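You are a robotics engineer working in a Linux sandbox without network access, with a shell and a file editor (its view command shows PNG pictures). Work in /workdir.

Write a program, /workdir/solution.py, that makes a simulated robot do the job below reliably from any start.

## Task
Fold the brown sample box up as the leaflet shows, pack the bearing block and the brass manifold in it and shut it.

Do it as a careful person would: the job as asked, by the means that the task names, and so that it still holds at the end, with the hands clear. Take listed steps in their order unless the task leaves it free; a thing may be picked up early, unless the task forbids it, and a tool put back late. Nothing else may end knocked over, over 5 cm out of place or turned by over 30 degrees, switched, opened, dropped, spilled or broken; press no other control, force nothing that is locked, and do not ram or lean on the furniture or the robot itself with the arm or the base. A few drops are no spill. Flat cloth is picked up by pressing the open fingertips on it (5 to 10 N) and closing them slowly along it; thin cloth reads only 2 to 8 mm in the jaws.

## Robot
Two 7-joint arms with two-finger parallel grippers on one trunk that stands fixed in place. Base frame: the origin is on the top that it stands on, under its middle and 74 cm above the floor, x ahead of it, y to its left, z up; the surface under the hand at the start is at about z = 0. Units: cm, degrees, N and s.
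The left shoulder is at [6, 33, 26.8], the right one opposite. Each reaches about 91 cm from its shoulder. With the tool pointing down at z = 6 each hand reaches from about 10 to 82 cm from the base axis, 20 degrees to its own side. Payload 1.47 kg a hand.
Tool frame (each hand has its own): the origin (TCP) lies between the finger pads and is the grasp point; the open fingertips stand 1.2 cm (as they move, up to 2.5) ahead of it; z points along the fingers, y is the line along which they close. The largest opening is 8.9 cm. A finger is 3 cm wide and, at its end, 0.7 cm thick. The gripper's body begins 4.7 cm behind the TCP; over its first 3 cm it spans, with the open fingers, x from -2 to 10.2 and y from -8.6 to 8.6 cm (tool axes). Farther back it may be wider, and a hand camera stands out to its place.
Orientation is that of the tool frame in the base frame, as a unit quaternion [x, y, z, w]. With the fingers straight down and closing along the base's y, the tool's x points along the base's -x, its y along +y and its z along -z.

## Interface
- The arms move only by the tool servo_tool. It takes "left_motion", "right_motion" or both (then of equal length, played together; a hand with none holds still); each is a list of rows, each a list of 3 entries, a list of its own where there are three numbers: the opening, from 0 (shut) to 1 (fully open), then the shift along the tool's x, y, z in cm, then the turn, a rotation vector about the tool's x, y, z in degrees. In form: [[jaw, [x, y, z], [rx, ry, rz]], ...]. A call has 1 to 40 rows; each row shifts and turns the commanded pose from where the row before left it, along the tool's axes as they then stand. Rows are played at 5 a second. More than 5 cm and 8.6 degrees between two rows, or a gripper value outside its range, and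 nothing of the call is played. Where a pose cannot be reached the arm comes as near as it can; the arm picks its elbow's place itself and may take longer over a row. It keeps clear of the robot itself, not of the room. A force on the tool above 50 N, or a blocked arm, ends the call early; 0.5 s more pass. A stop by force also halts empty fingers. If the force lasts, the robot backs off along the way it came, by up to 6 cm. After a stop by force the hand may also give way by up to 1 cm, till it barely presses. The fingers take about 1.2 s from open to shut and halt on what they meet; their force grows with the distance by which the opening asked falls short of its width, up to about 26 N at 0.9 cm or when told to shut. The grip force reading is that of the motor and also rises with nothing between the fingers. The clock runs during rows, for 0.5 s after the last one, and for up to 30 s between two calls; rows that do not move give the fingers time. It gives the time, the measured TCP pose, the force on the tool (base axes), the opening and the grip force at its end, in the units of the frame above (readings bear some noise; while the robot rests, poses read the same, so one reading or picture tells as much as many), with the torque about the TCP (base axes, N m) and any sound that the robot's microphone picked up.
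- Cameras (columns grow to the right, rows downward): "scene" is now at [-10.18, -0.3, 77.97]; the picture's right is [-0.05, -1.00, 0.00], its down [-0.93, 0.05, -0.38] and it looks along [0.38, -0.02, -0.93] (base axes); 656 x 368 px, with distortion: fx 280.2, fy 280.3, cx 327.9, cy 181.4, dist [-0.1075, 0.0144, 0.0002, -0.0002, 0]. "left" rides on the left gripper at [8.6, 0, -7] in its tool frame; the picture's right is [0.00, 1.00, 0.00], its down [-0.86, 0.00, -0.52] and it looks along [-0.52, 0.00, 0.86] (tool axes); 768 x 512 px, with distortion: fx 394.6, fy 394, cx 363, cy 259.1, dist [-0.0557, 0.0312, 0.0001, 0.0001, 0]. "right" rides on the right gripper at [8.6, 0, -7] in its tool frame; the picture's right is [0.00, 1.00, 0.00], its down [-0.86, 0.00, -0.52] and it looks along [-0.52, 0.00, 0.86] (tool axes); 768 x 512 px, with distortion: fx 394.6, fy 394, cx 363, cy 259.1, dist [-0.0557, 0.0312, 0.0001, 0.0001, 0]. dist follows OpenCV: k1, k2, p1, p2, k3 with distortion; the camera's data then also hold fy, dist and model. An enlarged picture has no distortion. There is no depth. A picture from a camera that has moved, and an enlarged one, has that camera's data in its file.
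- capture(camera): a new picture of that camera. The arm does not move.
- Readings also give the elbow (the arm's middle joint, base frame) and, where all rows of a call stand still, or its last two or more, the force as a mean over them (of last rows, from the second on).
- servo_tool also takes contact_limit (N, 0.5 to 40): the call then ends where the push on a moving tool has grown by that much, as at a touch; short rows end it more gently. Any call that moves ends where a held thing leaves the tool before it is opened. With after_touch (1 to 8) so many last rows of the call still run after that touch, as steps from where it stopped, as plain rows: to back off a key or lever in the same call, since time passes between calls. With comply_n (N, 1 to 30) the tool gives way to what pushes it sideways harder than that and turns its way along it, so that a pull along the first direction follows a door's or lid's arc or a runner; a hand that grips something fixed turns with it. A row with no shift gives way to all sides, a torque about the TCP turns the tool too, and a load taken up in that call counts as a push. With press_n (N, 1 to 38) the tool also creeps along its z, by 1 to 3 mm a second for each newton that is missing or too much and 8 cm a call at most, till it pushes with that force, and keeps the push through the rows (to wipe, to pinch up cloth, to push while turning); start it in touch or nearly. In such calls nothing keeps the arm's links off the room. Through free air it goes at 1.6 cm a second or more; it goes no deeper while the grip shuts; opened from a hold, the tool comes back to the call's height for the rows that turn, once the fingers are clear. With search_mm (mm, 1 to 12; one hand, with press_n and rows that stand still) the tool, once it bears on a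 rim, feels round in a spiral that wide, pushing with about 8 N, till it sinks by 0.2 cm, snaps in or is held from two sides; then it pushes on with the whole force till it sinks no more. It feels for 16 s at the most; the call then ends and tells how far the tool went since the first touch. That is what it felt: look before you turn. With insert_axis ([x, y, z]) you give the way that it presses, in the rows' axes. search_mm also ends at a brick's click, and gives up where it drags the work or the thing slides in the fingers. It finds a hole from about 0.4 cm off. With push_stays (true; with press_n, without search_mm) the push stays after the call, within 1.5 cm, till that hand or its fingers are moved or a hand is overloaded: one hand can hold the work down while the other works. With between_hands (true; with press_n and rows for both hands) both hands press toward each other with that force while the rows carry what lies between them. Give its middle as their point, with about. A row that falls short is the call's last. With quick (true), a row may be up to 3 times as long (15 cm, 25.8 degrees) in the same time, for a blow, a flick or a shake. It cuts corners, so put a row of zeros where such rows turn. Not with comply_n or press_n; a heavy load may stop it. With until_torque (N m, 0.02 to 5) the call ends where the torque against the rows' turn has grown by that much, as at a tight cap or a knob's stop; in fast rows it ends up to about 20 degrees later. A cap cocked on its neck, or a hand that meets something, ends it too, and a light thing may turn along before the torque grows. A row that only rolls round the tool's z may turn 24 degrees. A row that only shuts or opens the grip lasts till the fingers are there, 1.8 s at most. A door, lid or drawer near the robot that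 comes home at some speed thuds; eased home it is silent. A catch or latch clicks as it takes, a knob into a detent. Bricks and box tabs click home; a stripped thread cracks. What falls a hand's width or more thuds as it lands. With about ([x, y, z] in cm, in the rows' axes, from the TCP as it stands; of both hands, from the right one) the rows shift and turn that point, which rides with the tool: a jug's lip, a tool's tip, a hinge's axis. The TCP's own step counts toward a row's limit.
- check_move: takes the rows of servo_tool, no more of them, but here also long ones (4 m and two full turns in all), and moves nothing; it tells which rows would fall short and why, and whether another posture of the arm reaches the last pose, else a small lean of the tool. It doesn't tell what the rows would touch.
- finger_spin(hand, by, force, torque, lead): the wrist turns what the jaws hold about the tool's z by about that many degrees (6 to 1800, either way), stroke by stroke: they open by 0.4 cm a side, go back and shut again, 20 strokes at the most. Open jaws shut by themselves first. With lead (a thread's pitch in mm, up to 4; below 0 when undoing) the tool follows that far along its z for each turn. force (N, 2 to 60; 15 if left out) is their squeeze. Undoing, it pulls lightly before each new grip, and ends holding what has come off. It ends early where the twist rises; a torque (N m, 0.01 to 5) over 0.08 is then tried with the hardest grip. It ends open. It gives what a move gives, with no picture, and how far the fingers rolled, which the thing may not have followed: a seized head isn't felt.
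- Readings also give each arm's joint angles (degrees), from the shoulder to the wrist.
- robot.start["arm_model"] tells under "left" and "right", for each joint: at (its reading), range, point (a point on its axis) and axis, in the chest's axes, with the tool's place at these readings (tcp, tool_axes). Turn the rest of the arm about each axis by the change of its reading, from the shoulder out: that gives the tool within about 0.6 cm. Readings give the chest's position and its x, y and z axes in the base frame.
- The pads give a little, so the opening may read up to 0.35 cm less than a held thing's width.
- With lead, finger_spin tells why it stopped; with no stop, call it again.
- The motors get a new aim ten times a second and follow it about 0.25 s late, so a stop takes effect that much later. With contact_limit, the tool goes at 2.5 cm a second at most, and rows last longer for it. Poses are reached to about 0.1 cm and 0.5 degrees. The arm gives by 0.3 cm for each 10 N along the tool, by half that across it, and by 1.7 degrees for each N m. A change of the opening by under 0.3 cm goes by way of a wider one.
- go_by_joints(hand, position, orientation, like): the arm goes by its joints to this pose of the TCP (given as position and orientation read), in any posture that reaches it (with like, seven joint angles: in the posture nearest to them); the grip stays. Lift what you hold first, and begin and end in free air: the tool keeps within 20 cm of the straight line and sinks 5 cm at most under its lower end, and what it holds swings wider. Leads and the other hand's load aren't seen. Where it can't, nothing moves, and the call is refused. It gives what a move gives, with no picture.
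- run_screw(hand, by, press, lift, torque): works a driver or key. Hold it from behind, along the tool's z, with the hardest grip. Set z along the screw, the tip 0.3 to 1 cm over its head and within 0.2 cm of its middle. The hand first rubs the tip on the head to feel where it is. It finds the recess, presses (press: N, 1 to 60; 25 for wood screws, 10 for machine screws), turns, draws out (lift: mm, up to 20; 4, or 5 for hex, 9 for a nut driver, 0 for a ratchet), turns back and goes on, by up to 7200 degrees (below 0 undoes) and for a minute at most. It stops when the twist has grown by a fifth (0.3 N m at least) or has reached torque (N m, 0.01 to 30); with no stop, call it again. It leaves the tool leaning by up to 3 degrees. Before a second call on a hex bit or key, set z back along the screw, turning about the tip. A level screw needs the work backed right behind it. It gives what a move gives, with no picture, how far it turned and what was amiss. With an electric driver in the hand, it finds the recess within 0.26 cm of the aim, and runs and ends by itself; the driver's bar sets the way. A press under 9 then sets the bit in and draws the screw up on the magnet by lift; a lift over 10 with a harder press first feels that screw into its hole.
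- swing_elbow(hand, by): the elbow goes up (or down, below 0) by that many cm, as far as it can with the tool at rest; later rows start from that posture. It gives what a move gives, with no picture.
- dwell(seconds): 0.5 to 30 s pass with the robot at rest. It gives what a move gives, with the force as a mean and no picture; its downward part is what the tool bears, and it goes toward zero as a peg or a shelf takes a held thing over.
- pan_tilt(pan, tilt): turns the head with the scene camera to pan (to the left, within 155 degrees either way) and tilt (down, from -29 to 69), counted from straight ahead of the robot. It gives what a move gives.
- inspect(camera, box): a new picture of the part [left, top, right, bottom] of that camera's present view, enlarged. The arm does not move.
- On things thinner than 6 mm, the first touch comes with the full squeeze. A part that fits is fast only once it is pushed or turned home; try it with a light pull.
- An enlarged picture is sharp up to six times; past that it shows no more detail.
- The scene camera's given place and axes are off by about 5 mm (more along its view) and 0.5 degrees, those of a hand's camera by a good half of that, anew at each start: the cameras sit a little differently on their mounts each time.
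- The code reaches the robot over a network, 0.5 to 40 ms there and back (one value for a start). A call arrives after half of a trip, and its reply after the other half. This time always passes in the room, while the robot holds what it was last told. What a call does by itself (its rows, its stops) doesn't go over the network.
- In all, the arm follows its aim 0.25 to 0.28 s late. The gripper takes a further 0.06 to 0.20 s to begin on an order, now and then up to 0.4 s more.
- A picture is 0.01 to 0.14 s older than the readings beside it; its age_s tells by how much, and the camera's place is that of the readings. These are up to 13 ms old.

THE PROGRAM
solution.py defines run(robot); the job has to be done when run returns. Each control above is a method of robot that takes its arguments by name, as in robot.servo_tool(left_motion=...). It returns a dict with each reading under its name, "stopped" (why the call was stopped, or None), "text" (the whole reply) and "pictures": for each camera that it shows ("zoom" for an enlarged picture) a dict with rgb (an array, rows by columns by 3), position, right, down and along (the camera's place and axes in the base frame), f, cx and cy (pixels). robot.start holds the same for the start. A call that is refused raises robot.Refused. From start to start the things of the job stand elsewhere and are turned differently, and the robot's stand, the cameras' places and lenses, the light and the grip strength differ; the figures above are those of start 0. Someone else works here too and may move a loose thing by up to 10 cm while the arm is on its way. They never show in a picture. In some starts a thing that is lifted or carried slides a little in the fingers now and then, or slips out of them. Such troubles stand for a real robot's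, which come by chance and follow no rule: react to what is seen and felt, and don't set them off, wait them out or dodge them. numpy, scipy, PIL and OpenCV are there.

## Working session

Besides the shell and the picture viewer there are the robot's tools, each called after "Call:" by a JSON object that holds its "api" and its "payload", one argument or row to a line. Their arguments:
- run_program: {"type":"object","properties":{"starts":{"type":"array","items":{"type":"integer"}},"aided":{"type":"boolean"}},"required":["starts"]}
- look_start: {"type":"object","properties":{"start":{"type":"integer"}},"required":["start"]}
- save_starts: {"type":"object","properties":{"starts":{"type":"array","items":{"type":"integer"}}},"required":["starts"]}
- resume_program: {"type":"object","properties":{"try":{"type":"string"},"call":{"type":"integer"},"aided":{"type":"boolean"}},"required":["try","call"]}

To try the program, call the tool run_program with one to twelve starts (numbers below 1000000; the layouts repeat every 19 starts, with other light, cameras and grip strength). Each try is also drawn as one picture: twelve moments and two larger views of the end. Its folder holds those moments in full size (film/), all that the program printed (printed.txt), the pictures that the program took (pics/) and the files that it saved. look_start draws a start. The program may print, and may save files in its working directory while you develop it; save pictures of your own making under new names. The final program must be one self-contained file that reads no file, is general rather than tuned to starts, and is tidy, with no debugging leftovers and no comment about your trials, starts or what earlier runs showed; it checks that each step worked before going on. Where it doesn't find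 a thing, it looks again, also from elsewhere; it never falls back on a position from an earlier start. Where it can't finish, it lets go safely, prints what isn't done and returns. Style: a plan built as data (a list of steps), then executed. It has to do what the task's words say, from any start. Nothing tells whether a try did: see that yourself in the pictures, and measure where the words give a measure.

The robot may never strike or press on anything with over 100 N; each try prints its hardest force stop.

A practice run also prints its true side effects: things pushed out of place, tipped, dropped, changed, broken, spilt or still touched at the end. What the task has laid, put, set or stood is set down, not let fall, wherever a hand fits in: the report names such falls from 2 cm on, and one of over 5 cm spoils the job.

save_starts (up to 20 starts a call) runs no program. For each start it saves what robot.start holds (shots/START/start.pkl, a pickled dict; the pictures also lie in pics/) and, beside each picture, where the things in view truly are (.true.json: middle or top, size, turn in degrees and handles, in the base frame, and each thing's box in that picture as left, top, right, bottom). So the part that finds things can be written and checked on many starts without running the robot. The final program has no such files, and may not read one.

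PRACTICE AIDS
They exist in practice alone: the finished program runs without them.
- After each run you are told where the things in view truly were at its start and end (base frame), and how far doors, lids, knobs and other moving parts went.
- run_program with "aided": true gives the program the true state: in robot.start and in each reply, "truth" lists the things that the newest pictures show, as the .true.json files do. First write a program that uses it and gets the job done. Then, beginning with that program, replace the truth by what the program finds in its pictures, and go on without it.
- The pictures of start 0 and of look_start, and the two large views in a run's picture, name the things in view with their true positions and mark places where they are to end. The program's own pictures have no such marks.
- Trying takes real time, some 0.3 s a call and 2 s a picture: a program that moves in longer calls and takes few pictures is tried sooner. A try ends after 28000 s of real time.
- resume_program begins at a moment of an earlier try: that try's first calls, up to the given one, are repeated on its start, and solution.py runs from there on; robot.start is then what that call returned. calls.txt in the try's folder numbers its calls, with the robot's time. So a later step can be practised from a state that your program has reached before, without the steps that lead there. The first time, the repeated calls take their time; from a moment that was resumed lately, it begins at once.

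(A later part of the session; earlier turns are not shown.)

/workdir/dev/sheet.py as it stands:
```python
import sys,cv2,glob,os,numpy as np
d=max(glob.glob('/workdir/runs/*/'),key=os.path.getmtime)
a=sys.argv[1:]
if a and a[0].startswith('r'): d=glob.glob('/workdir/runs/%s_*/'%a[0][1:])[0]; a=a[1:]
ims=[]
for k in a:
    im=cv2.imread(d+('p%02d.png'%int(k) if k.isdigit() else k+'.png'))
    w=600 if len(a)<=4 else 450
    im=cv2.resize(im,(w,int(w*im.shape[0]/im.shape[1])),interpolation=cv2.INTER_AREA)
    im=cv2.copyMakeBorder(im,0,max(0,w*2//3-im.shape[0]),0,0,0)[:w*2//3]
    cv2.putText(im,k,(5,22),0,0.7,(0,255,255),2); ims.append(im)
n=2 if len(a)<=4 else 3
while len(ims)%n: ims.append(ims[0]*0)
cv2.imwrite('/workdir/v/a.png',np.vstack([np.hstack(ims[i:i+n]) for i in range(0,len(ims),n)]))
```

```bash
cd /workdir; for f in e7 e8 e9 e10 e11 e12; do echo "== $f"; sed -n '/^def run/,$p' dev/$f.py | cut -c1-240; done; for r in 036 037 038 039 040 041; do echo "-- $r $(head -c 100 runs/${r}_start13/calls.txt | head -1) $(wc -l < runs/${r}_start13/calls.txt) $(wc -l < runs/${r}_start13/log.txt)"; done
```

```text
== e7
def run(robot):
    b=Bot(robot); T=b.truth(robot.start)
    L=T['leaflet']; b.setbox(L['centre'],L['yaw']+90)
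    h='right'
    p,R=b.cmd[h]; b.move(h,[(p+[0,0,8],R)])
    p,R=b.cmd['left']; b.move('left',[(p+[0,0,10],R)]); b.goto('left',np.array([25,45,40.]),down(0))
    up=np.array([.5,0,.866]); z=np.array([0,cosd(20),0])-up*sind(20); R=frame(z,up); top=np.array([-9.5,-21,0.2])+15*up; Z=[0,0,0]
    b.goto(h,*b.W(top-8*z+[0,0,5],R,Z)); b.pic('right','a')
    b.move(h,[(*b.W(top-6*z,R,Z),0.6),(*b.W(top+1.0*z,R,Z),0.6)],rest=3); b.show(h,'open',q=True); b.pic('right','b')
    b.grip(h,0); b.move(h,[],rest=6); b.show(h,'shut')
    b.pic('scene','c'); log(b.truth()['leaflet'])
    b.shift(h,[4.3,0,0],step=1,rest=3); b.show(h,'back');log(b.last[h+'_moment'])
    b.shift(h,[5,0,0],step=1,rest=3); b.show(h,'back');log(b.last[h+'_moment'])
    b.grip(h,0.6); b.move(h,[b.W(top+[9.3,0,0]-8*z,R,Z)])
    b.pic('scene','d'); log(b.truth()['leaflet'])
== e8
def run(robot):
    b=Bot(robot); h='right'; rise(b,h,30)
    T=b.angles('scene',update=True)
    m=T['brass manifold']; carry(b,'left',m['centre'],m['yaw']+180,3.2,(27,46),60)
    R=down(0); b.goto(h,*b.W([4,0,22],R))
    for i in range(5):
        T=b.angles('right',update=True); err=np.array([27,-3,0])-b.o
        if np.linalg.norm(err)<1: break
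        d=b.B.T@err/0.68; d*=min(1,14/np.linalg.norm(d)); a=-d*0.2+[0,7,0]
        b.move(h,[(*b.W(a+[0,0,3],R),0),b.W(a+[0,0,0.3],R),b.W(a+[0,0,-0.1],R)],rest=1)
        b.move(h,[b.W(a+d+[0,0,-0.1],R)],1.0); b.show(h); b.move(h,[b.W(a+d+[0,0,12],R)])
    b.goto(h,*b.W([5,-14,22],down(-90)))
    b.grip('left',0)
    hold(b,'left',(0,5),down(0,18,90)); b.angles('right',update=True)
    wall(b,h,(8.65,-3),0,5.25,-90,secs=0)
== e9
def run(robot):
    b=Bot(robot); h='right'; b.angles(h,update=True)
    R=down(0); b.move(h,[(*b.W([0,-7.8,8],R),3/OPEN),b.W([0,-7.8,3],R)]); b.grip(h,0)
    unhold(b,'left',[0,14,14]); b.move(h,[b.W([0,-7.8,3.1],R),b.W([0,-20,3.1],R)],1.5); b.grip(h,2.5/OPEN); b.grip(h,2.5/OPEN); b.move(h,[b.W([0,-20,14],R)]); b.angles('left',update=True)
    b.move('left',[b.W([8,34,14],down(90,6,0))])
    b.move(h,[b.W([0,10,14],down(0,18,-90))])
    hold(b,'right',(0,18.5),down(0,18,-90),go=False); b.angles('right',update=True); h='left'
    wall(b,h,(8.2,23.5),0,4.45,90,top=153,secs=6,go=False,lap=1.3)
    b.move(h,[b.W([0,36,9],down(0,6,90))]); lean_on(b,'right',30); b.angles(h,update=True)
    wall(b,h,(0,28.9),90,4.5,-90,top=165,secs=6,go=False,lap=1.3)
    b.move(h,[b.W([5,32,14],down(0,6,90))]);b.angles('scene')
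== e10
def run(robot):
    b=Bot(robot); h='left'; b.angles(h,update=True)
    b.move(h,[b.W([-12,32,14],down(90,6,180))]); lean_on(b,'right',30)
    wall(b,h,(-8.2,23.5),180,4.45,-90,top=153,secs=6,go=False,lap=1.3)
    b.move(h,[b.W([-5,34,14],down(45)),b.W([0,34,14],down(0))])
    unhold(b,'right',[0,8,14]); R=down(0); h='right'
    b.move(h,[(*b.W([0,-7.8,10],R),3/OPEN),b.W([0,-7.8,3],R)]); b.grip(h,0); b.angles('left',update=True)
    h='left'
    def A(a):
        Q=Rax([1,0,0],a); return b.W(np.array([0,8.15,0.15])+Q@np.array([0,20.75-0.3,1.6]),Q@down(0,8,-90))
    b.move(h,[(*b.W([0,28.2,8],down(0,8,-90)),3/OPEN),A(0)]); b.grip(h,0); b.show(h,'pinch')
    def A2(a,lean):
        Q=Rax([1,0,0],a); Q1=Rax([1,0,0],a-lean)
        return b.W(np.array([0,8.15,0.15])+Q1@np.array([0,5.55,0])+Q@np.array([0,15.2-0.3,1.6]),Q@down(0,8,-90))
    b.move(h,[A2(a,0) for a in np.linspace(0,40,9)],rest=5); b.show(h,'40'); b.angles(h+' scene')
    b.grip(h,3/OPEN); b.grip(h,3/OPEN); b.shift(h,[0,-2,5]); b.angles(h+' scene')
    b.move(h,[(*b.W([0,36,20],down(0,15,90)),0)]); b.angles(h)
== e11
def run(robot):
    b=Bot(robot); h='left'; b.angles(h,update=True)
    def U(ph,lam,lap=2.0):
        K=np.array([8.15+20.9*cosd(ph),0.05+20.9*sind(ph)])
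        if ph<90-lam-10: t=K+lap*np.array([-sind(lam),-cosd(lam)])+1.25*np.array([cosd(lam),-sind(lam)])
        else: t=K-lap*np.array([cosd(ph),sind(ph)])+0.8*np.array([sind(ph),-cosd(ph)])
        return b.W([0,t[0],max(t[1],0.7)],down(0,lam,90))
    R=down(0,35,90)
    b.move(h,[(*b.W([0,33,6],R),0),b.W([0,32,0.7],R),U(5,35)]); b.show(h,'under'); b.angles(h)
    b.move(h,[U(a,35) for a in np.linspace(5,40,8)],rest=1); b.show(h,'40'); b.angles(h)
    b.move(h,[U(a,np.interp(a,[40,90],[35,15])) for a in np.linspace(45,100,12)],rest=10); b.show(h,'90'); b.angles(h+' scene')
    b.move(h,[U(a,np.interp(a,[40,90],[35,15])) for a in np.linspace(95,45,6)]+[b.W([0,34,20],down(20,10,90))]); b.angles(h+' scene')
    b.grip('right',3/OPEN); b.grip('right',3/OPEN); b.shift('right',[0,0,18])
    c=b.o+b.B@[2.9,0,0]; carry(b,'right',(56.1,-35.2),-60,4.4,c,-89,0.3); b.move('right',[b.W([0,-22,24],down(-89))])
    c=b.o+b.B@[-3.2,0,0]; carry(b,'left',(27,45.9),60,3.2,c,91,0.3) if 0 else None
    R=down(60); R2=down(91); z=tipz(3.2)+0.15
    b.goto(h,np.array([27,45.9,22]),R); b.move(h,[(np.array([27,45.9,z]),R,5.7/OPEN)]); b.grip(h,0)
    b.move(h,[(np.array([27,45.9,26]),R)],rest=4); b.show(h,'weight')
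    b.move(h,[(c+[0,0,26],R2),(c+[0,0,z+0.8],R2),(c+[0,0,z+0.3],R2)],rest=2); b.grip(h,4.2/OPEN); b.move(h,[(c+[0,0,28],R2)],rest=3); b.show(h,'empty'); b.angles(h,update=True)
    b.move(h,[(*b.W([0,30,26],down(0,20,90)),0),b.W([0,28,14],down(0,35,90)),U(45,33)])
    b.move(h,[U(a,np.interp(a,[40,90],[35,15])) for a in np.linspace(50,90,9)],rest=2); b.show(h,'90'); b.angles(h,update=True)
    def S(ps):
        t=np.array([8.15,5.7])+13*np.array([cosd(ps),sind(ps)])+0.15*np.array([sind(ps),-cosd(ps)])+[0.65*min(1,(180-ps)/15),0]
        return b.W([0,t[0],t[1]],down(0,15,90))
    for lo,hi in ((90,120),(120,150),(150,163),(163,172),(172,180)):
        b.move(h,[S(a) for a in np.linspace(lo,hi,7)[1:]],rest=2); b.show(h,hi); b.angles(h); log(b.last.get('heard'))
    b.shift(h,[0,0,-0.3],0.15,rest=10); b.show(h,'press'); b.angles(h); log(b.last.get('heard'))
    b.shift(h,[0,1,3],0.5); b.angles(h); b.shift(h,[0,10,15]); b.angles(h+' scene')
== e12
def run(robot):
    b=Bot(robot); h='left'; b.angles(h+' scene',update=True)
    R=down(0,30,-90); low=np.array([0,-7.85,5.85+0.33]); g='right'
    b.goto(g,*b.W(low-R[:,2]*16,R))
    b.move(g,[(*b.W(low-R[:,2]*8,R),0),b.W(low+[0,0,1],R),b.W(low,R),b.W(low-[0,0,0.2],R)],rest=3); lean_on(b,g,12); b.angles(g)
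    def S(bw,ps,r,lam=25):
        t=np.array([8.15,0.15])+5.55*np.array([cosd(bw),sind(bw)])+r*np.array([cosd(ps),sind(ps)])+0.15*np.array([sind(ps),-cosd(ps)])
        e=0.65*np.array([cosd(lam),-sind(lam)]); n=np.array([sind(ps),-cosd(ps)])
        t=t+e*np.clip(e@n*8,-1,1)
        return b.W([0,t[0],t[1]],down(0,lam,90))
    b.move(h,[b.W([0,27,22],down(0,45,90)),b.W([0,22,11],down(0,45,90)),S(30,55,9,45)]); b.show(h,'at'); b.angles(h)
    b.move(h,[S(30+60*t,55+60*t,9+1.5*t,45-20*t) for t in np.linspace(0,1,11)[1:]],rest=2); b.show(h,'up'); b.show(g); b.angles(h+' scene')
    for lo,hi in ((115,140),(140,160),(160,170),(170,176),(176,180)):
        b.move(h,[S(90,a,np.interp(a,[115,180],[10.5,12])) for a in np.linspace(lo,hi,7)[1:]],rest=2); b.show(h,hi); b.angles(h+' '+g); log(b.last.get('heard'))
    b.shift(h,[0,0,-0.3],0.15,rest=10); b.show(h,'press'); b.angles(h); log(b.last.get('heard'))
    b.shift(h,[0,0,3],0.5); b.angles(h); b.shift(h,[0,10,15]); b.angles(h+' scene')
    b.shift(g,[0,-3,6]); b.last=b.r.dwell(seconds=5); b.angles(h+' scene')
-- 036 1 1.0 s servo_tool 185 40
-- 037 1 1.0 s servo_tool 189 30
-- 038 1 1.0 s servo_tool 201 41
-- 039 1 1.0 s servo_tool 216 47
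-- 040 1 1.0 s servo_tool 219 29
-- 041 1 1.0 s servo_tool 229 36
```

```bash
cd /workdir; grep -l "roll3\|roll4\|chain(\|upright" dev/e*.py dev/t*.py; for f in $(grep -l "roll3\|roll4\|chain(\|upright" dev/e*.py); do echo "== $f"; sed -n '/^def run/,$p' $f | cut -c1-240; done; ls runs/034_start13; for r in 030 031 032 033 034 035; do echo "-- $r $(wc -l < runs/${r}_start13/calls.txt) $(wc -l < runs/${r}_start13/log.txt) $(head -c 150 runs/${r}_start13/log.txt|head -1)"; done
```

```text
calls.txt
film
film.png
log.txt
p01.pkl
p01.png
p02.pkl
p02.png
p03.pkl
p03.png
pics
printed.txt
solution.py
-- 030 132 53   [1]  ([26.8, -2.8, 0.2], 4.0, 0) 
-- 031 96 10   [1]  ([26.9, -2.8, 0.2], 4.0, 0) ls=90.9 lbe=-30.7 rfe=-10 rs=85 lfe=-30.7 rbe=-10
-- 032 109 38   [1]  ([26.8, -2.8, 0.2], 4.0, 0) 
-- 033 98 36   [1]  ([26.8, -2.8, 0.2], 4.0, 0) 
-- 034 86 4   [1]  ([26.9, -2.8, 0.2], 4.0, 0) lbe=-10.5 rs=86.1 rfe=-11.3 lfe=-10.5 ls=85.5 rbe=-11.3
-- 035 136 31   [1]  ([26.9, -2.8, 0.2], 4.0, 0) lbe=-10.5 rs=86.1 rfe=-11.3 lfe=-10.5 ls=85.5 rbe=-11.3
```

```bash
cd /workdir; for r in 033 034 035 036 037 038; do echo "== $r"; sed -n '/^def run/,$p' runs/${r}_start13/solution.py | cut -c1-220; done; echo; cut -c1-150 runs/035_start13/log.txt | tail -14;  cut -c1-150 runs/036_start13/log.txt | head -24; cut -c1-150 runs/038_start13/log.txt | tail -32
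```

```text
== 033
def run(robot):
    b=Bot(robot); b.angles('right',update=True); h='left'
    hold(b,'right',(0,-5),down(0,18,-90)); b.angles('right',update=True)
    wall(b,h,(8.65,-0.5),0,5.25,90,top=144.5,secs=6,side=2)
    R=b.B.T@b.cmd[h][1]; b.move(h,[b.W([5,6,9],R),b.W([-13,3,9],down(90,6,180))]); lean_on(b,'right',30); b.angles(h,update=True)
    wall(b,h,(-8.65,-0.5),180,5.25,-90,top=144.5,secs=6,side=-2,go=False)
    R=down(80); lean_on(b,'right',15)
    b.move(h,[(*b.W([-12,9,10],R),0)]); b.angles(h,update=True)
    ear(b,h,-1,1,84,80,go=False,top=150); b.angles(h,update=True)
    ear(b,h,1,1,84,80,go=False,top=150); b.angles('scene')
    b.move(h,[b.W([0,14,14],R)])
    unhold(b,'right',[0,-14,14]); h='right'
    hold(b,'left',(0,5),down(0,18,90),N=15); b.angles('right',update=True)
    R=down(-90); b.goto(h,*b.W([-8,-12,20],R))
    ear(b,h,-1,-1,82,-90,go=False,top=150); b.angles(h,update=True)
    ear(b,h,1,-1,82,-90,go=False,top=150)
    upright(b,h,1,-4,-90); upright(b,h,-1,-4,-90); b.angles('scene')
== 034
def run(robot):
    b=Bot(robot); h='left'; b.angles(h,update=True); R=down(80)
    ear(b,h,-1,1,84,80); b.angles(h,update=True)
    ear(b,h,1,1,84,80); b.angles('scene')
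    b.move(h,[b.W([0,14,14],R)])
    unhold(b,'right',[0,-14,14]); h='right'
    hold(b,'left',(0,5),down(0,18,90),N=15); b.angles('right',update=True)
    ear(b,h,-1,-1,82,-90,go=True); b.angles(h,update=True)
    ear(b,h,1,-1,82,-90)
    upright(b,h,1,-4,-90); upright(b,h,-1,-4,-90); b.angles('scene')
== 035
def run(robot):
    b=Bot(robot); h='left'; b.angles(h,update=True); R=down(80)
    ear(b,h,-1,1,84,15,lean=5); b.angles(h,update=True)
    ear(b,h,1,1,84,70,lean=20); b.angles('scene')
    b.move(h,[b.W([0,14,14],R)])
    unhold(b,'right',[0,-14,14]); h='right'
    hold(b,'left',(0,5),down(0,18,90),N=15); b.angles('right',update=True)
    ear(b,h,-1,-1,82,-15,lean=5); b.angles(h,update=True)
    ear(b,h,1,-1,82,-70,lean=20)
    upright(b,h,1,-4,-90); upright(b,h,-1,-4,-90); b.angles('scene')
== 036
def run(robot):
    b=Bot(robot); h='right'; b.angles(h,update=True); lean_on(b,'left',30)
    b.move(h,[b.W([0,-19,12],down(0,6,-90))])
    stroke(b,h,(0,-14.05),-90,5.55,90,N=12,top=45)
    chain(b,h,(0,-8.15),-90,10.7,90,top=102)
    roll2(b,h)
== 037
def run(robot):
    b=Bot(robot); h='right'; b.angles(h,update=True)
    roll2(b,h)
== 038
def run(robot):
    b=Bot(robot); h='right'; b.angles(h,update=True)
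    roll2(b,h)

ear r t 187.9 tip [-5.3  -5.16  1.61] err [-0.05  0.12  0.01] 0.2 F [ 1.09 -0.62  0.2 ] w 0.01 
  [12] top ([27.1, -3.4, 0.2], 1.0, 0) lfe=149.2 ls=82
  [13] rest ([27.1, -3.4, 0.2], 1.0, 0) lfe=87.5 ls=81.3
  [14]  ([27.1, -3.4, 0.2], 1.0, 0) 
ear40 r t 200.9 tip [  7.65 -11.99   0.9 ] err [ 0.06  0.04 -0.  ] 0.4 F [ 0.79 -0.71  0.3 ] w 0.01 
  [15]  ([27.1, -3.4, 0.2], 1.0, 0) rfe=36.7 rs=84.8
ear r t 205.1 tip [ 5.79 -4.91  1.56] err [ 0.03  0.07 -0.04] 0.2 F [-0.7  -0.19  0.6 ] w 0.01 
  [16] top ([27.1, -3.4, 0.2], 1.0, 0) rfe=151.3 rs=81.2
  [17] rest ([27.1, -3.4, 0.2], 1.0, 0) rfe=88.7 rs=80.7
  [18] upright ([27.1, -3.4, 0.2], 1.0, 0) rs=91.9
  [19] rest ([27.1, -3.4, 0.2], 1.0, 0) rs=86.8
  [20] upright ([27.1, -3.4, 0.2], 1.0, 0) ls=91.9
  [21] rest ([27.1, -3.4, 0.2], 1.0, 0) ls=86.2
  [22]  ([27.1, -3.4, 0.2], 1.0, 0) 
  [1]  ([27.1, -3.4, 0.2], 1.0, 0) rbe=88.4 lbe=90.2 ls=86.2 rs=86.8 lfe=87.4 rfe=88.7 fw=0.4
hold 3 l t 225.8 tip [0.38 5.12 0.28] err [ 0.16 -0.22  1.03] 0.6 F [ 0.42  1.39 28.6 ] w 0.01 
   touch [5.47 0.07] 7.556956707739093
   push [5.39 0.05] 11.282571789473668
   lift [3.84 3.87] [-2.77 -9.65  5.2 ]
  [2] lifted ([27.1, -3.3, 0.1], 1.0, 0) iw=24.8 wt=19 fw=-0.1
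  [3] released ([27.1, -3.3, 0.1], 1.0, 0) iw=7.6 wt=4.7
at r t 240.0 tip [ -0.02 -17.18   0.35] err [-0.01 -0.38 -0.02] 1.0 F [ -1.21 -12.18   4.1 ] w 4.35 
30 r t 242.3 tip [ -0.03 -15.42   4.52] err [-0.02 -0.12  0.  ] 0.6 F [-1.98 -4.67  1.  ] w 4.16 
  [4]  ([27.1, -3.3, 0.1], 1.0, 0) iw=23.2 wt=18.6 fw=8.6
60 r t 244.7 tip [ -0.03 -11.32   8.52] err [-0.01  0.06  0.07] 0.4 F [-0.35 -2.99  1.4 ] w 4.11 
  [5]  ([27.1, -3.3, 0.1], 1.0, 0) iw=24.5 wt=23.2 fw=37.3
102 r t 247.0 tip [ 0.06 -3.74  9.74] err [0.07 0.06 0.09] 0.3 F [-0.21 -0.7   1.9 ] w 4.05 
  [6]  ([27.1, -3.3, 0.1], 1.0, 0) iw=19.1 wt=18.4 fw=89.2 lfe=89.5 rfe=89.5
  [7] rest ([27.1, -3.3, 0.1], 1.0, 0) iw=10.5 wt=9 fw=47.6 lfe=87.5 rfe=88.7
  [8] before ([27.1, -3.3, 0.1], 1.0, 0) iw=9 wt=7.4 fw=42.6
(68, 95, 4.4) r t 256.4 tip [  0.05 -14.54   9.18] err [0.05 0.11 0.05] 0.4 F [-0.49  0.61 -0.4 ] w 8.06 
  [9]  ([27.1, -3.3, 0.1], 1.0, 0) iw=12.9 wt=11.8 fw=70.2
(74, 120, 4.4) r t 258.4 tip [  0.07 -11.94   8.95] err [0.08 0.13 0.14] 0.3 F [-0.8   0.21  4.  ] w 8.07 
  [10]  ([27.1, -3.3, 0.1], 1.0, 0) iw=17.9 wt=16.9 fw=79.6 lfe=88.3
(76, 140, 4.4) r t 260.3 tip [  0.11 -10.42   8.17] err [0.11 0.12 0.28] 0.5 F [-2.19  0.84  4.7 ] w 8.15 
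  [11]  ([27.1, -3.3, 0.1], 1.0, 0) iw=23.4 wt=22.3 fw=84.8 lfe=89
(78, 160, 4.4) r t 262.3 tip [ 0.06 -9.31  6.82] err [0.06 0.11 0.24] 0.5 F [-0.61 -0.29  4.2 ] w 8.15 
  [12]  ([27.1, -3.3, 0.1], 1.0, 0) wt=26 iw=24.6 fw=90.5 lfe=90.7 rfe=90.1
  [6]  ([27.1, -3.3, 0.1], 1.0, 0) wt=25.9 iw=24.6 lfe=90.7
(81, 180, 4.4) r t 264.5 tip [ 0.04 -7.99  5.21] err [0.04 0.07 0.15] 0.2 F [-1.7  -0.07  4.2 ] w 8.27 
  [7]  ([27.1, -3.3, 0.1], 1.0, 0) wt=41.6 iw=25.3 lfe=91.6 rfe=90.9
[-3.06  4.81] r t 266.3 tip [ 0.02 -5.85  4.72] err [ 0.01 -0.02  0.2 ] 0.3 F [-1.09  0.72  3.5 ] w 5.7 
  [8]  ([27.1, -3.3, 0.1], 1.0, 0) iw=23.4 wt=66.2 fw=90 lfe=93.5 rfe=92.5 ls=86.5
[-3.6   3.23] r t 267.5 tip [ 0.06 -6.16  3.28] err [ 0.05 -0.04  0.25] 0.4 F [-0.  -0.2  5.7] w 5.01 
  [9]  ([27.1, -3.3, 0.1], 1.0, 0) wt=92.1 iw=25.8 lfe=93.1 rfe=93.1 rs=89.6 ls=89.6
[-4.48  2.21] r t 269.2 tip [ 0.1  -6.49  2.39] err [0.08 0.06 0.27] 0.5 F [0.01 0.4  5.8 ] w 4.39 
  [10]  ([27.1, -3.3, 0.1], 1.0, 0) iw=46.7 wt=97.3 fw=89.4 lfe=90.7 rfe=90.7 rs=90.2 ls=90.2
[-5.47  1.55] r t 270.3 tip [ 0.1  -6.74  1.95] err [0.09 0.29 0.39] 0.3 F [-1.52  4.83 10.2 ] w 3.95 
  [11]  ([27.1, -3.3, 0.1], 1.0, 0) iw=62.3 lfe=89.6 rfe=89.7
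ease r t 271.5 tip [ 0.11 -6.76  1.97] err [0.09 0.26 0.16] 0.5 F [-1.75  2.83  6.1 ] w 3.92 
3 r t 272.8 tip [ 0.08 -6.75  2.03] err [ 0.07 -0.11  0.46] 1.1 F [-1.53 -7.67 16.3 ] w 3.92 
  [12]  ([27.1, -3.3, 0.1], 1.0, 0) iw=62.8 fw=88.9 l=-0.4
6 r t 274.2 tip [ 0.09 -6.72  2.14] err [ 0.08 -0.09  0.48] 0.9 F [-1.25 -8.38 17.2 ] w 3.85 
  [13]  ([27.2, -3.3, 0.1], 1.0, 0) 
9 r t 275.6 tip [ 0.09 -6.74  2.22] err [ 0.08 -0.07  0.47] 0.8 F [-1.9  -5.87 15.5 ] w 3.8 
  [14]  ([27.2, -3.3, 0.1], 1.0, 0) 
3 r t 277.1 tip [ 0.09 -6.72  2.03] err [ 0.08 -0.04  0.46] 0.7 F [-1.4  -5.68 16.3 ] w 3.89 
  [15]  ([27.2, -3.3, 0.1], 1.0, 0) 
0 r t 278.5 tip [ 0.12 -6.72  1.94] err [ 0.11 -0.09  0.46] 0.7 F [-1.65 -8.57 19.4 ] w 3.95 
  [16]  ([27.2, -3.3, 0.1], 1.0, 0) iw=65.8 wt=94.4 fw=89.7 rs=89.7 ls=89.7
3 r t 279.9 tip [ 0.1  -6.7   2.01] err [ 0.09 -0.08  0.44] 1.2 F [-1.67 -9.47 18.2 ] w 3.85 
  [17]  ([27.2, -3.3, 0.1], 1.0, 0) iw=64 wt=96.1 fw=89.2
6 r t 281.2 tip [ 0.11 -6.72  2.1 ] err [ 0.11 -0.04  0.44] 1.1 F [-0.9  -5.69 16.4 ] w 3.83 
  [18]  ([27.2, -3.3, 0.1], 1.0, 0) 
pinch r t 283.3 tip [ 0.13 -6.87  2.23] err [0.12 0.89 0.69] 1.0 F [-3.07 13.36 15.9 ] w 3.63 
  [19]  ([27.2, -3.4, 0.1], 1.0, 0) wt=96.7
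press r t 284.6 tip [ 0.14 -6.84  1.99] err [0.12 0.94 0.95] 0.8 F [-5.88 12.5  22.8 ] w 3.83 
  [20]  ([27.2, -3.4, 0.1], 1.0, 0) 
   >> stopped in row 3 (right hand): the held thing left the tool; the commanded pose is now the measured one
  [22] rest ([26.9, -3.4, 0.2], 0.0, 0) iw=43 wt=72.3 fw=43.5 rfe=89.3 lfe=88.1 rs=87.1 ls=86.8 l=-0
```

```bash
cd /workdir; for r in 039 040 041 042; do echo "== $r"; sed -n '/^def run/,$p' runs/${r}_start13/solution.py | cut -c1-220; done; cut -c1-130 runs/040_start13/log.txt | tail -29; cut -c1-130 runs/041_start13/log.txt | tail -36;  cut -c1-130 runs/042_start13/log.txt | head -12
```

```text
== 039
def run(robot):
    b=Bot(robot); h='right'; b.angles(h,update=True)
    b.move(h,[b.W([0,-18,12],down(0))])
    p,R=b.cmd['left']; b.move('left',[(p+[0,0,1.6],R)],0.4); b.sync('left'); hold(b,'left',(0,5.5),down(0,28,90),N=20,go=False); b.angles(h,update=True)
    roll3(b,h)
== 040
def run(robot):
    b=Bot(robot); h='right'; b.angles(h,update=True)
    roll4(b,h)
== 041
def run(robot):
    b=Bot(robot); h='right'; b.angles(h,update=True); log(list(robot.start.keys()))
    R=down(0)
    for x in (0,):
        b.move(h,[(*b.W([x,-7.7,8],R),0),b.W([x,-7.7,6.2],R)],rest=4)
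        for z in (5.7,5.4,5.1):
            b.move(h,[b.W([x,-7.7,z],R)],0.2,rest=3); b.show(h,z); b.angles(h); log({k:v for k,v in b.last.items() if 'sound' in k or 'hear' in k})
        log(b.last['text'])
        b.last=robot.dwell(seconds=6)
        b.move(h,[b.W([x,-7.7,9],R)],1); b.angles(h)

== 042
def run(robot):
    b=Bot(robot); h='right'; b.angles(h,update=True)
    R=down(0); b.move(h,[(*b.W([0,-7.8,8],R),3/OPEN),b.W([0,-7.8,3],R)]); b.grip(h,0)
    unhold(b,'left',[0,14,14]); b.move(h,[b.W([0,-7.8,3.1],R),b.W([0,-20,3.1],R)],1.5); b.grip(h,2.5/OPEN); b.grip(h,2.5/OPEN); b.move(h,[b.W([0,-20,14],R)]); b.angles('left',update=True)
    b.move('left',[b.W([8,34,14],down(90,6,0))])
    b.move(h,[b.W([0,10,14],down(0,18,-90))])
    hold(b,'right',(0,18.5),down(0,18,-90),go=False); b.angles('right',update=True); h='left'
    wall(b,h,(8.2,23.5),0,4.45,90,top=153,secs=6,go=False,lap=1.3)
    b.move(h,[b.W([0,36,9],down(0,6,90))]); lean_on(b,'right',30); b.angles(h,update=True)
    wall(b,h,(0,28.9),90,4.5,-90,top=165,secs=6,go=False,lap=1.3)
    b.move(h,[b.W([5,32,14],down(0,6,90))]);b.angles('scene')
  [1]  ([27.0, -3.2, 0.1], 1.0, 0) rbe=88.3 lbe=90.1 iw=27.9 wt=56.5 rs=86.8 ls=86.2 fw=51.9 rfe=88.6 lfe=87.5
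  [2] round ([27.0, -3.2, 0.1], 1.0, 0) fw=40.7
wall r t 289.8 tip [-0.06 -4.85  4.47] err [-0.05  0.01 -0.05] 0.2 F [-0.64 -2.09 -2.2 ] w 7.08 
  [3]  ([27.0, -3.2, 0.1], 1.0, 0) wt=56 fw=88.4 lfe=89.9 rfe=89.4
squeeze r t 291.4 tip [-0.   -5.64  4.69] err [-0.   -0.04 -0.07] 0.5 F [-0.89 -5.09  0.4 ] w 6.03 
  [4]  ([27.0, -3.2, 0.1], 1.0, 0) iw=38.2 wt=50.4 fw=85.8 lfe=89.1
3.7 r t 293.1 tip [-0.01 -5.61  4.3 ] err [-0.    0.05  0.59] 1.1 F [-3.21 -6.14 16.5 ] w 5.98 
  [5]  ([27.0, -3.2, 0.1], 1.0, 0) iw=40.8 wt=52.2
2.7 r t 294.9 tip [ 0.02 -5.74  3.06] err [0.03 0.03 0.36] 0.7 F [-2.49 -5.16 10.2 ] w 5.8 
  [6]  ([27.0, -3.2, 0.1], 1.0, 0) iw=47 wt=61.2 fw=84.3 rfe=89
1.8 r t 296.6 tip [ 0.02 -5.83  2.03] err [0.02 0.23 0.21] 0.4 F [-0.77  1.51  4.  ] w 5.32 
  [7]  ([27.0, -3.2, 0.1], 1.0, 0) iw=59.2 wt=61.7 fw=84.9 ls=86.6
1.0 r t 298.2 tip [ 0.01 -6.28  0.97] err [ 0.01  0.2  -0.07] 0.7 F [ 1.39  4.98 -1.6 ] w 4.35 
  [8]  ([26.9, -3.3, 0.2], 1.0, 0) iw=87.3 fw=86.7 wt=49.7
0.45 r t 299.8 tip [ 0.   -7.2   0.45] err [ 0.   -0.21 -0.07] 0.8 F [ 0.07 -7.6  -0.3 ] w 2.42 
  [9]  ([26.9, -3.3, 0.2], 1.0, 0) iw=92.6 fw=88.8 wt=71.4 rfe=89.5 lfe=89.5 rs=87.9 ls=87.9
0.45 r t 301.1 tip [-0.03 -7.49  0.41] err [-0.02 -0.13 -0.09] 0.2 F [-0.98 -4.48 -1.2 ] w 1.72 
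  [10]  ([26.9, -3.2, 0.1], 1.0, 0) iw=98.1 fw=89.2 wt=73.6
   >> stopped in row 5 (right hand): the held thing left the tool; the commanded pose is now the measured one
1.0 r t 303.3 tip [ 0.01 -7.5   1.08] err [0. 0. 0.] 0.0 F [-0.04 -2.3   1.2 ] w 1.45 
  [11]  ([26.9, -3.1, 0.2], 1.0, 0) iw=101.5 wt=71.8 rs=88.3 ls=88.3
1.6 r t 304.9 tip [-0.01 -7.83  1.56] err [-0.01  0.05 -0.08] 0.7 F [ 0.03  1.5  -3.7 ] w 0.97 
  [12]  ([26.9, -3.2, 0.4], 1.0, 2) iw=109.9 fw=89.9 wt=70.2 bw=1.8
pinch r t 305.6 tip [ 0.   -7.83  1.56] err [ 0.    0.05 -0.08] 0.7 F [ 0.83  1.49 -4.  ] w 0.97 
  [13]  ([26.9, -3.2, 0.4], 1.0, 2) 
press r t 307.4 tip [ 0.03 -7.83  1.07] err [0.03 0.03 0.23] 0.3 F [-1.87 -3.97  7.5 ] w 0.92 
  [14]  ([26.9, -3.2, 0.2], 1.0, 0) iw=108.2 wt=71.9 bw=0
  [15] open ([26.9, -3.2, 0.2], 1.0, 0) iw=103.8 wt=75.2
  [17] rest ([26.9, -3.2, 0.2], 1.0, 0) wt=75.8 iw=103.3
  [1]  ([26.9, -3.2, 0.2], 1.0, 0) rbe=88.2 lbe=90 wt=75.8 rs=88.5 ls=88.5 iw=103.3 fw=89.7 rfe=89.6
['stopped', 'text', 'time', 'left_position', 'left_orientation', 'left_contact_force', 'left_moment', 'left_gripper_width', 'left_
   >> heard: click, click
5.7 r t 315.1 tip [-0.04 -7.67  5.85] err [-0.04  0.04  0.15] 0.2 F [-0.83 -1.59  4.5 ] w 0.01 
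  [2]  ([26.9, -3.2, 0.2], 1.0, 0) wt=80.6 iw=98.6 rfe=90
{'heard': 'click, click'}
5.4 r t 316.7 tip [-0.02 -7.61  5.82] err [-0.02  0.1   0.42] 0.2 F [-2.06 -3.26 13.  ] w 0.01 
  [3]  ([26.9, -3.2, 0.2], 1.0, 0) wt=81.2 iw=98 fw=90.5 rfe=90.8
{}
5.1 r t 318.2 tip [-0.02 -7.58  5.77] err [-0.02  0.13  0.67] 0.2 F [-4.78 -4.32 17.2 ] w 0.01 
  [4]  ([26.9, -3.2, 0.2], 1.0, 0) wt=85 iw=94.2 rs=89 ls=89
{}
time: 318.2
left_position: [27.08, 3.27, 2.6]
left_orientation: [0.968, 0.007, 0.006, 0.251]
left_contact_force: [-0.3, 0.0, 4.5]
left_mean force: [0.0, -0.33, 4.18]
left_moment: [-0.08, 0.02, 0.03]
left_gripper_width: 0.01
left_grasp_force: 17.0
left_joint angles: [55.3, 4.0, 0.5, 154.4, 103.1, 15.5, -43.6]
left_elbow: [10.0, 27.2, 55.33]
right_position: [27.01, -10.77, 8.22]
right_orientation: [1.0, 0.01, 0.0, 0.001]
right_contact_force: [-4.7, -4.4, 17.2]
right_mean force: [-4.01, -5.05, 18.47]
right_moment: [-0.15, 0.1, 0.09]
right_gripper_width: 0.01
right_grasp_force: 15.5
right_joint angles: [112.2, -40.4, -70.7, 157.0, -51.1, 52.0, 83.1]
right_elbow: [17.33, -47.51, 50.21]
right joints allow a turn about the tool's z of: [120.0, -270.0]
chest position: [-0.0, 0.0, 26.79]
chest axes: [[1.0, 0.0, 0.0002], [0.0, 1.0, -0.0001], [-0.0002, 0.0001, 1.0]]
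head pan, tilt: [-8.4, 62.7]
  [5]  ([26.9, -3.2, 0.2], 1.0, 0) wt=86.2 iw=93 fw=89.5 rfe=89.6
  [1]  ([26.9, -3.2, 0.2], 1.0, 0) rbe=88.2 wt=86.2 lbe=90 iw=93 fw=89.5 rfe=89.6 rs=89.1 ls=89.1
  [2]  ([27.1, -15.4, 0.2], 1.0, 0) wt=85.8 iw=93.5 lfe=89.6
hold 4 r t 350.0 tip [ 0.01 18.57  0.28] err [0.46 0.49 0.93] 1.0 F [-0.5  -0.19 28.4 ] w 0.02 
  [3]  ([27.2, -15.2, 0.2], 1.0, 0) 
   touch [4.55 0.24] 9.810724097038733
   push [4.5  0.31] 10.394925548339012
   lift [2.95 3.53] 6.707705760766464
  [4] lifted ([27.1, -15.2, 0.2], 1.0, 0) rlw=47.9
  [5] released ([27.1, -15.2, 0.2], 1.0, 0) rlw=20.2
90 l t 362.0 tip [ 6.61 23.41  3.61] err [ 0.22 -0.08  0.18] 0.7 F [ 4.16 -2.27  0.9 ] w 4.08 
top 1 153.3 l t 366.2 tip [ 3.54 23.42  2.21] err [ 0.11 -0.07  0.2 ] 0.7 F [1.51 0.27 3.8 ] w 4.0 
  [6] top ([27.1, -15.2, 0.2], 1.0, 0) rlw=155.1
```

```bash
cd /workdir; cut -c1-140 runs/054_start13/log.txt | sed 's/ err \[[^]]*\] [0-9.]*//; s/ t [0-9.]* tip//' | grep -v "^    cup"; python3 dev/sheet.py r054 $(ls runs/054_start13/p??.png | sed 's/.*p\([0-9]*\).png/\1/' | sed -n '14p;18p;20p;22p;24p;28p')
```

```text
  [1]  ([26.2, -15.7, 0.2], 2.0, 0) iw=93.1 wt=86.2 rs=89.9 lf=51.5 ls=89 rbe=87.3 lbe=88.9 bw=30.1 rlw=92.3 l=-0.9
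stop r [ 1.02 -8.88  4.31] F [ 0.59 -0.22  0.3 ] w 0.01 [-22 -13   5 169  54  57 -63]
at l [ 0.98 26.91  9.09] F [ 0.29 -0.41  0.4 ] w 0.01 [ 36 -36   3 174  39  32   8]
  [2]  ([26.2, -15.8, 0.2], 2.0, 0) lf=54 llw=92.3
(50, 6, 15.2, 1.6, 30) l [ 0.98 20.82 15.  ] F [-0.2   0.11 -0.4 ] w 0.01 
 r [ 1.05 -8.89  4.32] F [-1.02 -0.46 -0.3 ] w 0.01 
  [4]  ([26.2, -15.8, 0.2], 2.0, 0) lf=51.8 l=1.7 bw=52.6 fw=89.5 rfe=89.6
(62, 11, 15.2, 2.2, 35) l [ 0.98 15.85 16.91] F [ 0.01  0.2  -0.2 ] w 0.01 
 r [ 1.05 -8.89  4.32] F [-1.09  0.24 -0.6 ] w 0.01 
  [6]  ([26.2, -15.8, 0.2], 2.0, 0) l=3.7
(72, 16, 11.5, 0, 35) l [ 0.95 10.93 16.49] F [-0.3   0.11 -0.5 ] w 0.01 
 r [ 1.05 -8.9   4.32] F [-0.21 -0.39  0.3 ] w 0.01 
  [8]  ([26.3, -15.8, 0.2], 2.0, 0) l=5.6
(85, 25, 8, 0, 30) l [ 0.92  6.65 12.88] F [-0.35  1.51  0.5 ] w 0.01 
 r [ 1.06 -8.93  4.32] F [-0.28 -2.39 -0.2 ] w 0.01 
  [10]  ([26.3, -15.8, 0.2], 2.0, 0) l=13.2 lf=51.4 bw=90.5 rbe=90
(90, 38, 6.3, 0, 25) l [ 0.99  5.02 10.5 ] F [-0.19  0.21  1.2 ] w 0.01 
 r [ 1.05 -8.91  4.33] F [ 0.65 -1.42  1.3 ] w 0.01 
  [12]  ([26.2, -15.8, 0.2], 2.0, 0) l=33.8 lbe=90.1
(90, 52, 6.6, 0, 25) l [0.97 3.64 9.61] F [0.73 0.97 0.4 ] w 0.01 
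 r [ 1.06 -8.93  4.32] F [-0.26 -1.59  0.2 ] w 0.01 
  [14]  ([26.2, -15.9, 0.2], 2.0, 0) l=48.5
(90, 65, 7.0, 0, 22) l [1.06 2.73 8.82] F [-1.52  8.06  7.1 ] w 0.01 
 r [ 1.05 -9.03  4.35] F [ 0.58 -6.32 -2.2 ] w 0.01 
  [16]  ([26.3, -16.0, 0.2], 2.0, 0) l=58.5 lf=50.3
open l [0.95 5.7  6.11] F [0.71 0.18 2.1 ] w 8.88 
  [18]  ([26.2, -15.8, 0.2], 2.0, 0) l=63.5 lf=51.7
cup l [0.99 4.02 5.51] F [-0.44  1.82  1.  ] w 8.88 
  [21]  ([26.2, -15.8, 0.2], 2.0, 0) l=66.4
  [22]  ([26.2, -15.8, 0.2], 2.0, 0) 
flap r [ 0.95 -8.24  7.45] F [ 2.13 -4.88 -4.8 ] w 0.01 
 l [1.05 3.96 6.23] F [-2.    5.67 11.7 ] w 8.98 
  [24]  ([26.2, -15.9, 0.2], 2.0, 0) lf=83.4 l=65 bw=85.4 rbe=89.3
flap r [ 0.83 -6.67  7.36] F [ 1.06 -3.94 -6.6 ] w 0.01 
 l [1.05 3.74 6.45] F [-2.39  3.29 14.7 ] w 8.98 
  [26]  ([26.2, -15.9, 0.2], 2.0, 0) lf=109.6 l=60.3 bw=88.3
in r [ 0.93 -6.95  6.42] F [ 0.01 -2.6  -1.8 ] w 0.01 
 l [1.01 4.08 5.13] F [-0.42  2.42  6.5 ] w 8.81 
  [28]  ([26.3, -15.7, 0.2], 2.0, 0) lf=109 l=75.5 bw=86 llw=91.9
 l [1.02 4.08 5.01] F [-0.05  1.5   3.4 ] w 8.73 
  [30]  ([26.3, -15.7, 0.2], 2.0, 0) l=76.7 lf=93.1 bw=86.4
   >> stopped in row 4 (left hand): the held thing left the tool; the commanded pose is now the measured one
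  [31]  ([26.3, -16.2, 0.2], 2.0, 0) l=80
down r [ 0.97 -4.86  7.21] F [-0.3   0.11  0.2 ] w 0.01 
  [33]  ([26.3, -16.3, 0.2], 2.0, 0) bw=87.3 l=87 lf=91.3
shut r [ 0.94 -4.88  5.98] F [0.01 0.3  1.  ] w 0.01 
  [35]  ([26.3, -16.3, 0.2], 2.0, 0) bw=87.7 l=92.1 lf=87.7 rlw=91.9
None
  [36]  ([26.3, -16.3, 0.2], 2.0, 0) 
  [38]  ([26.3, -16.3, 0.2], 2.0, 0) 
  [40]  ([26.3, -16.3, 0.2], 2.0, 0) 
```

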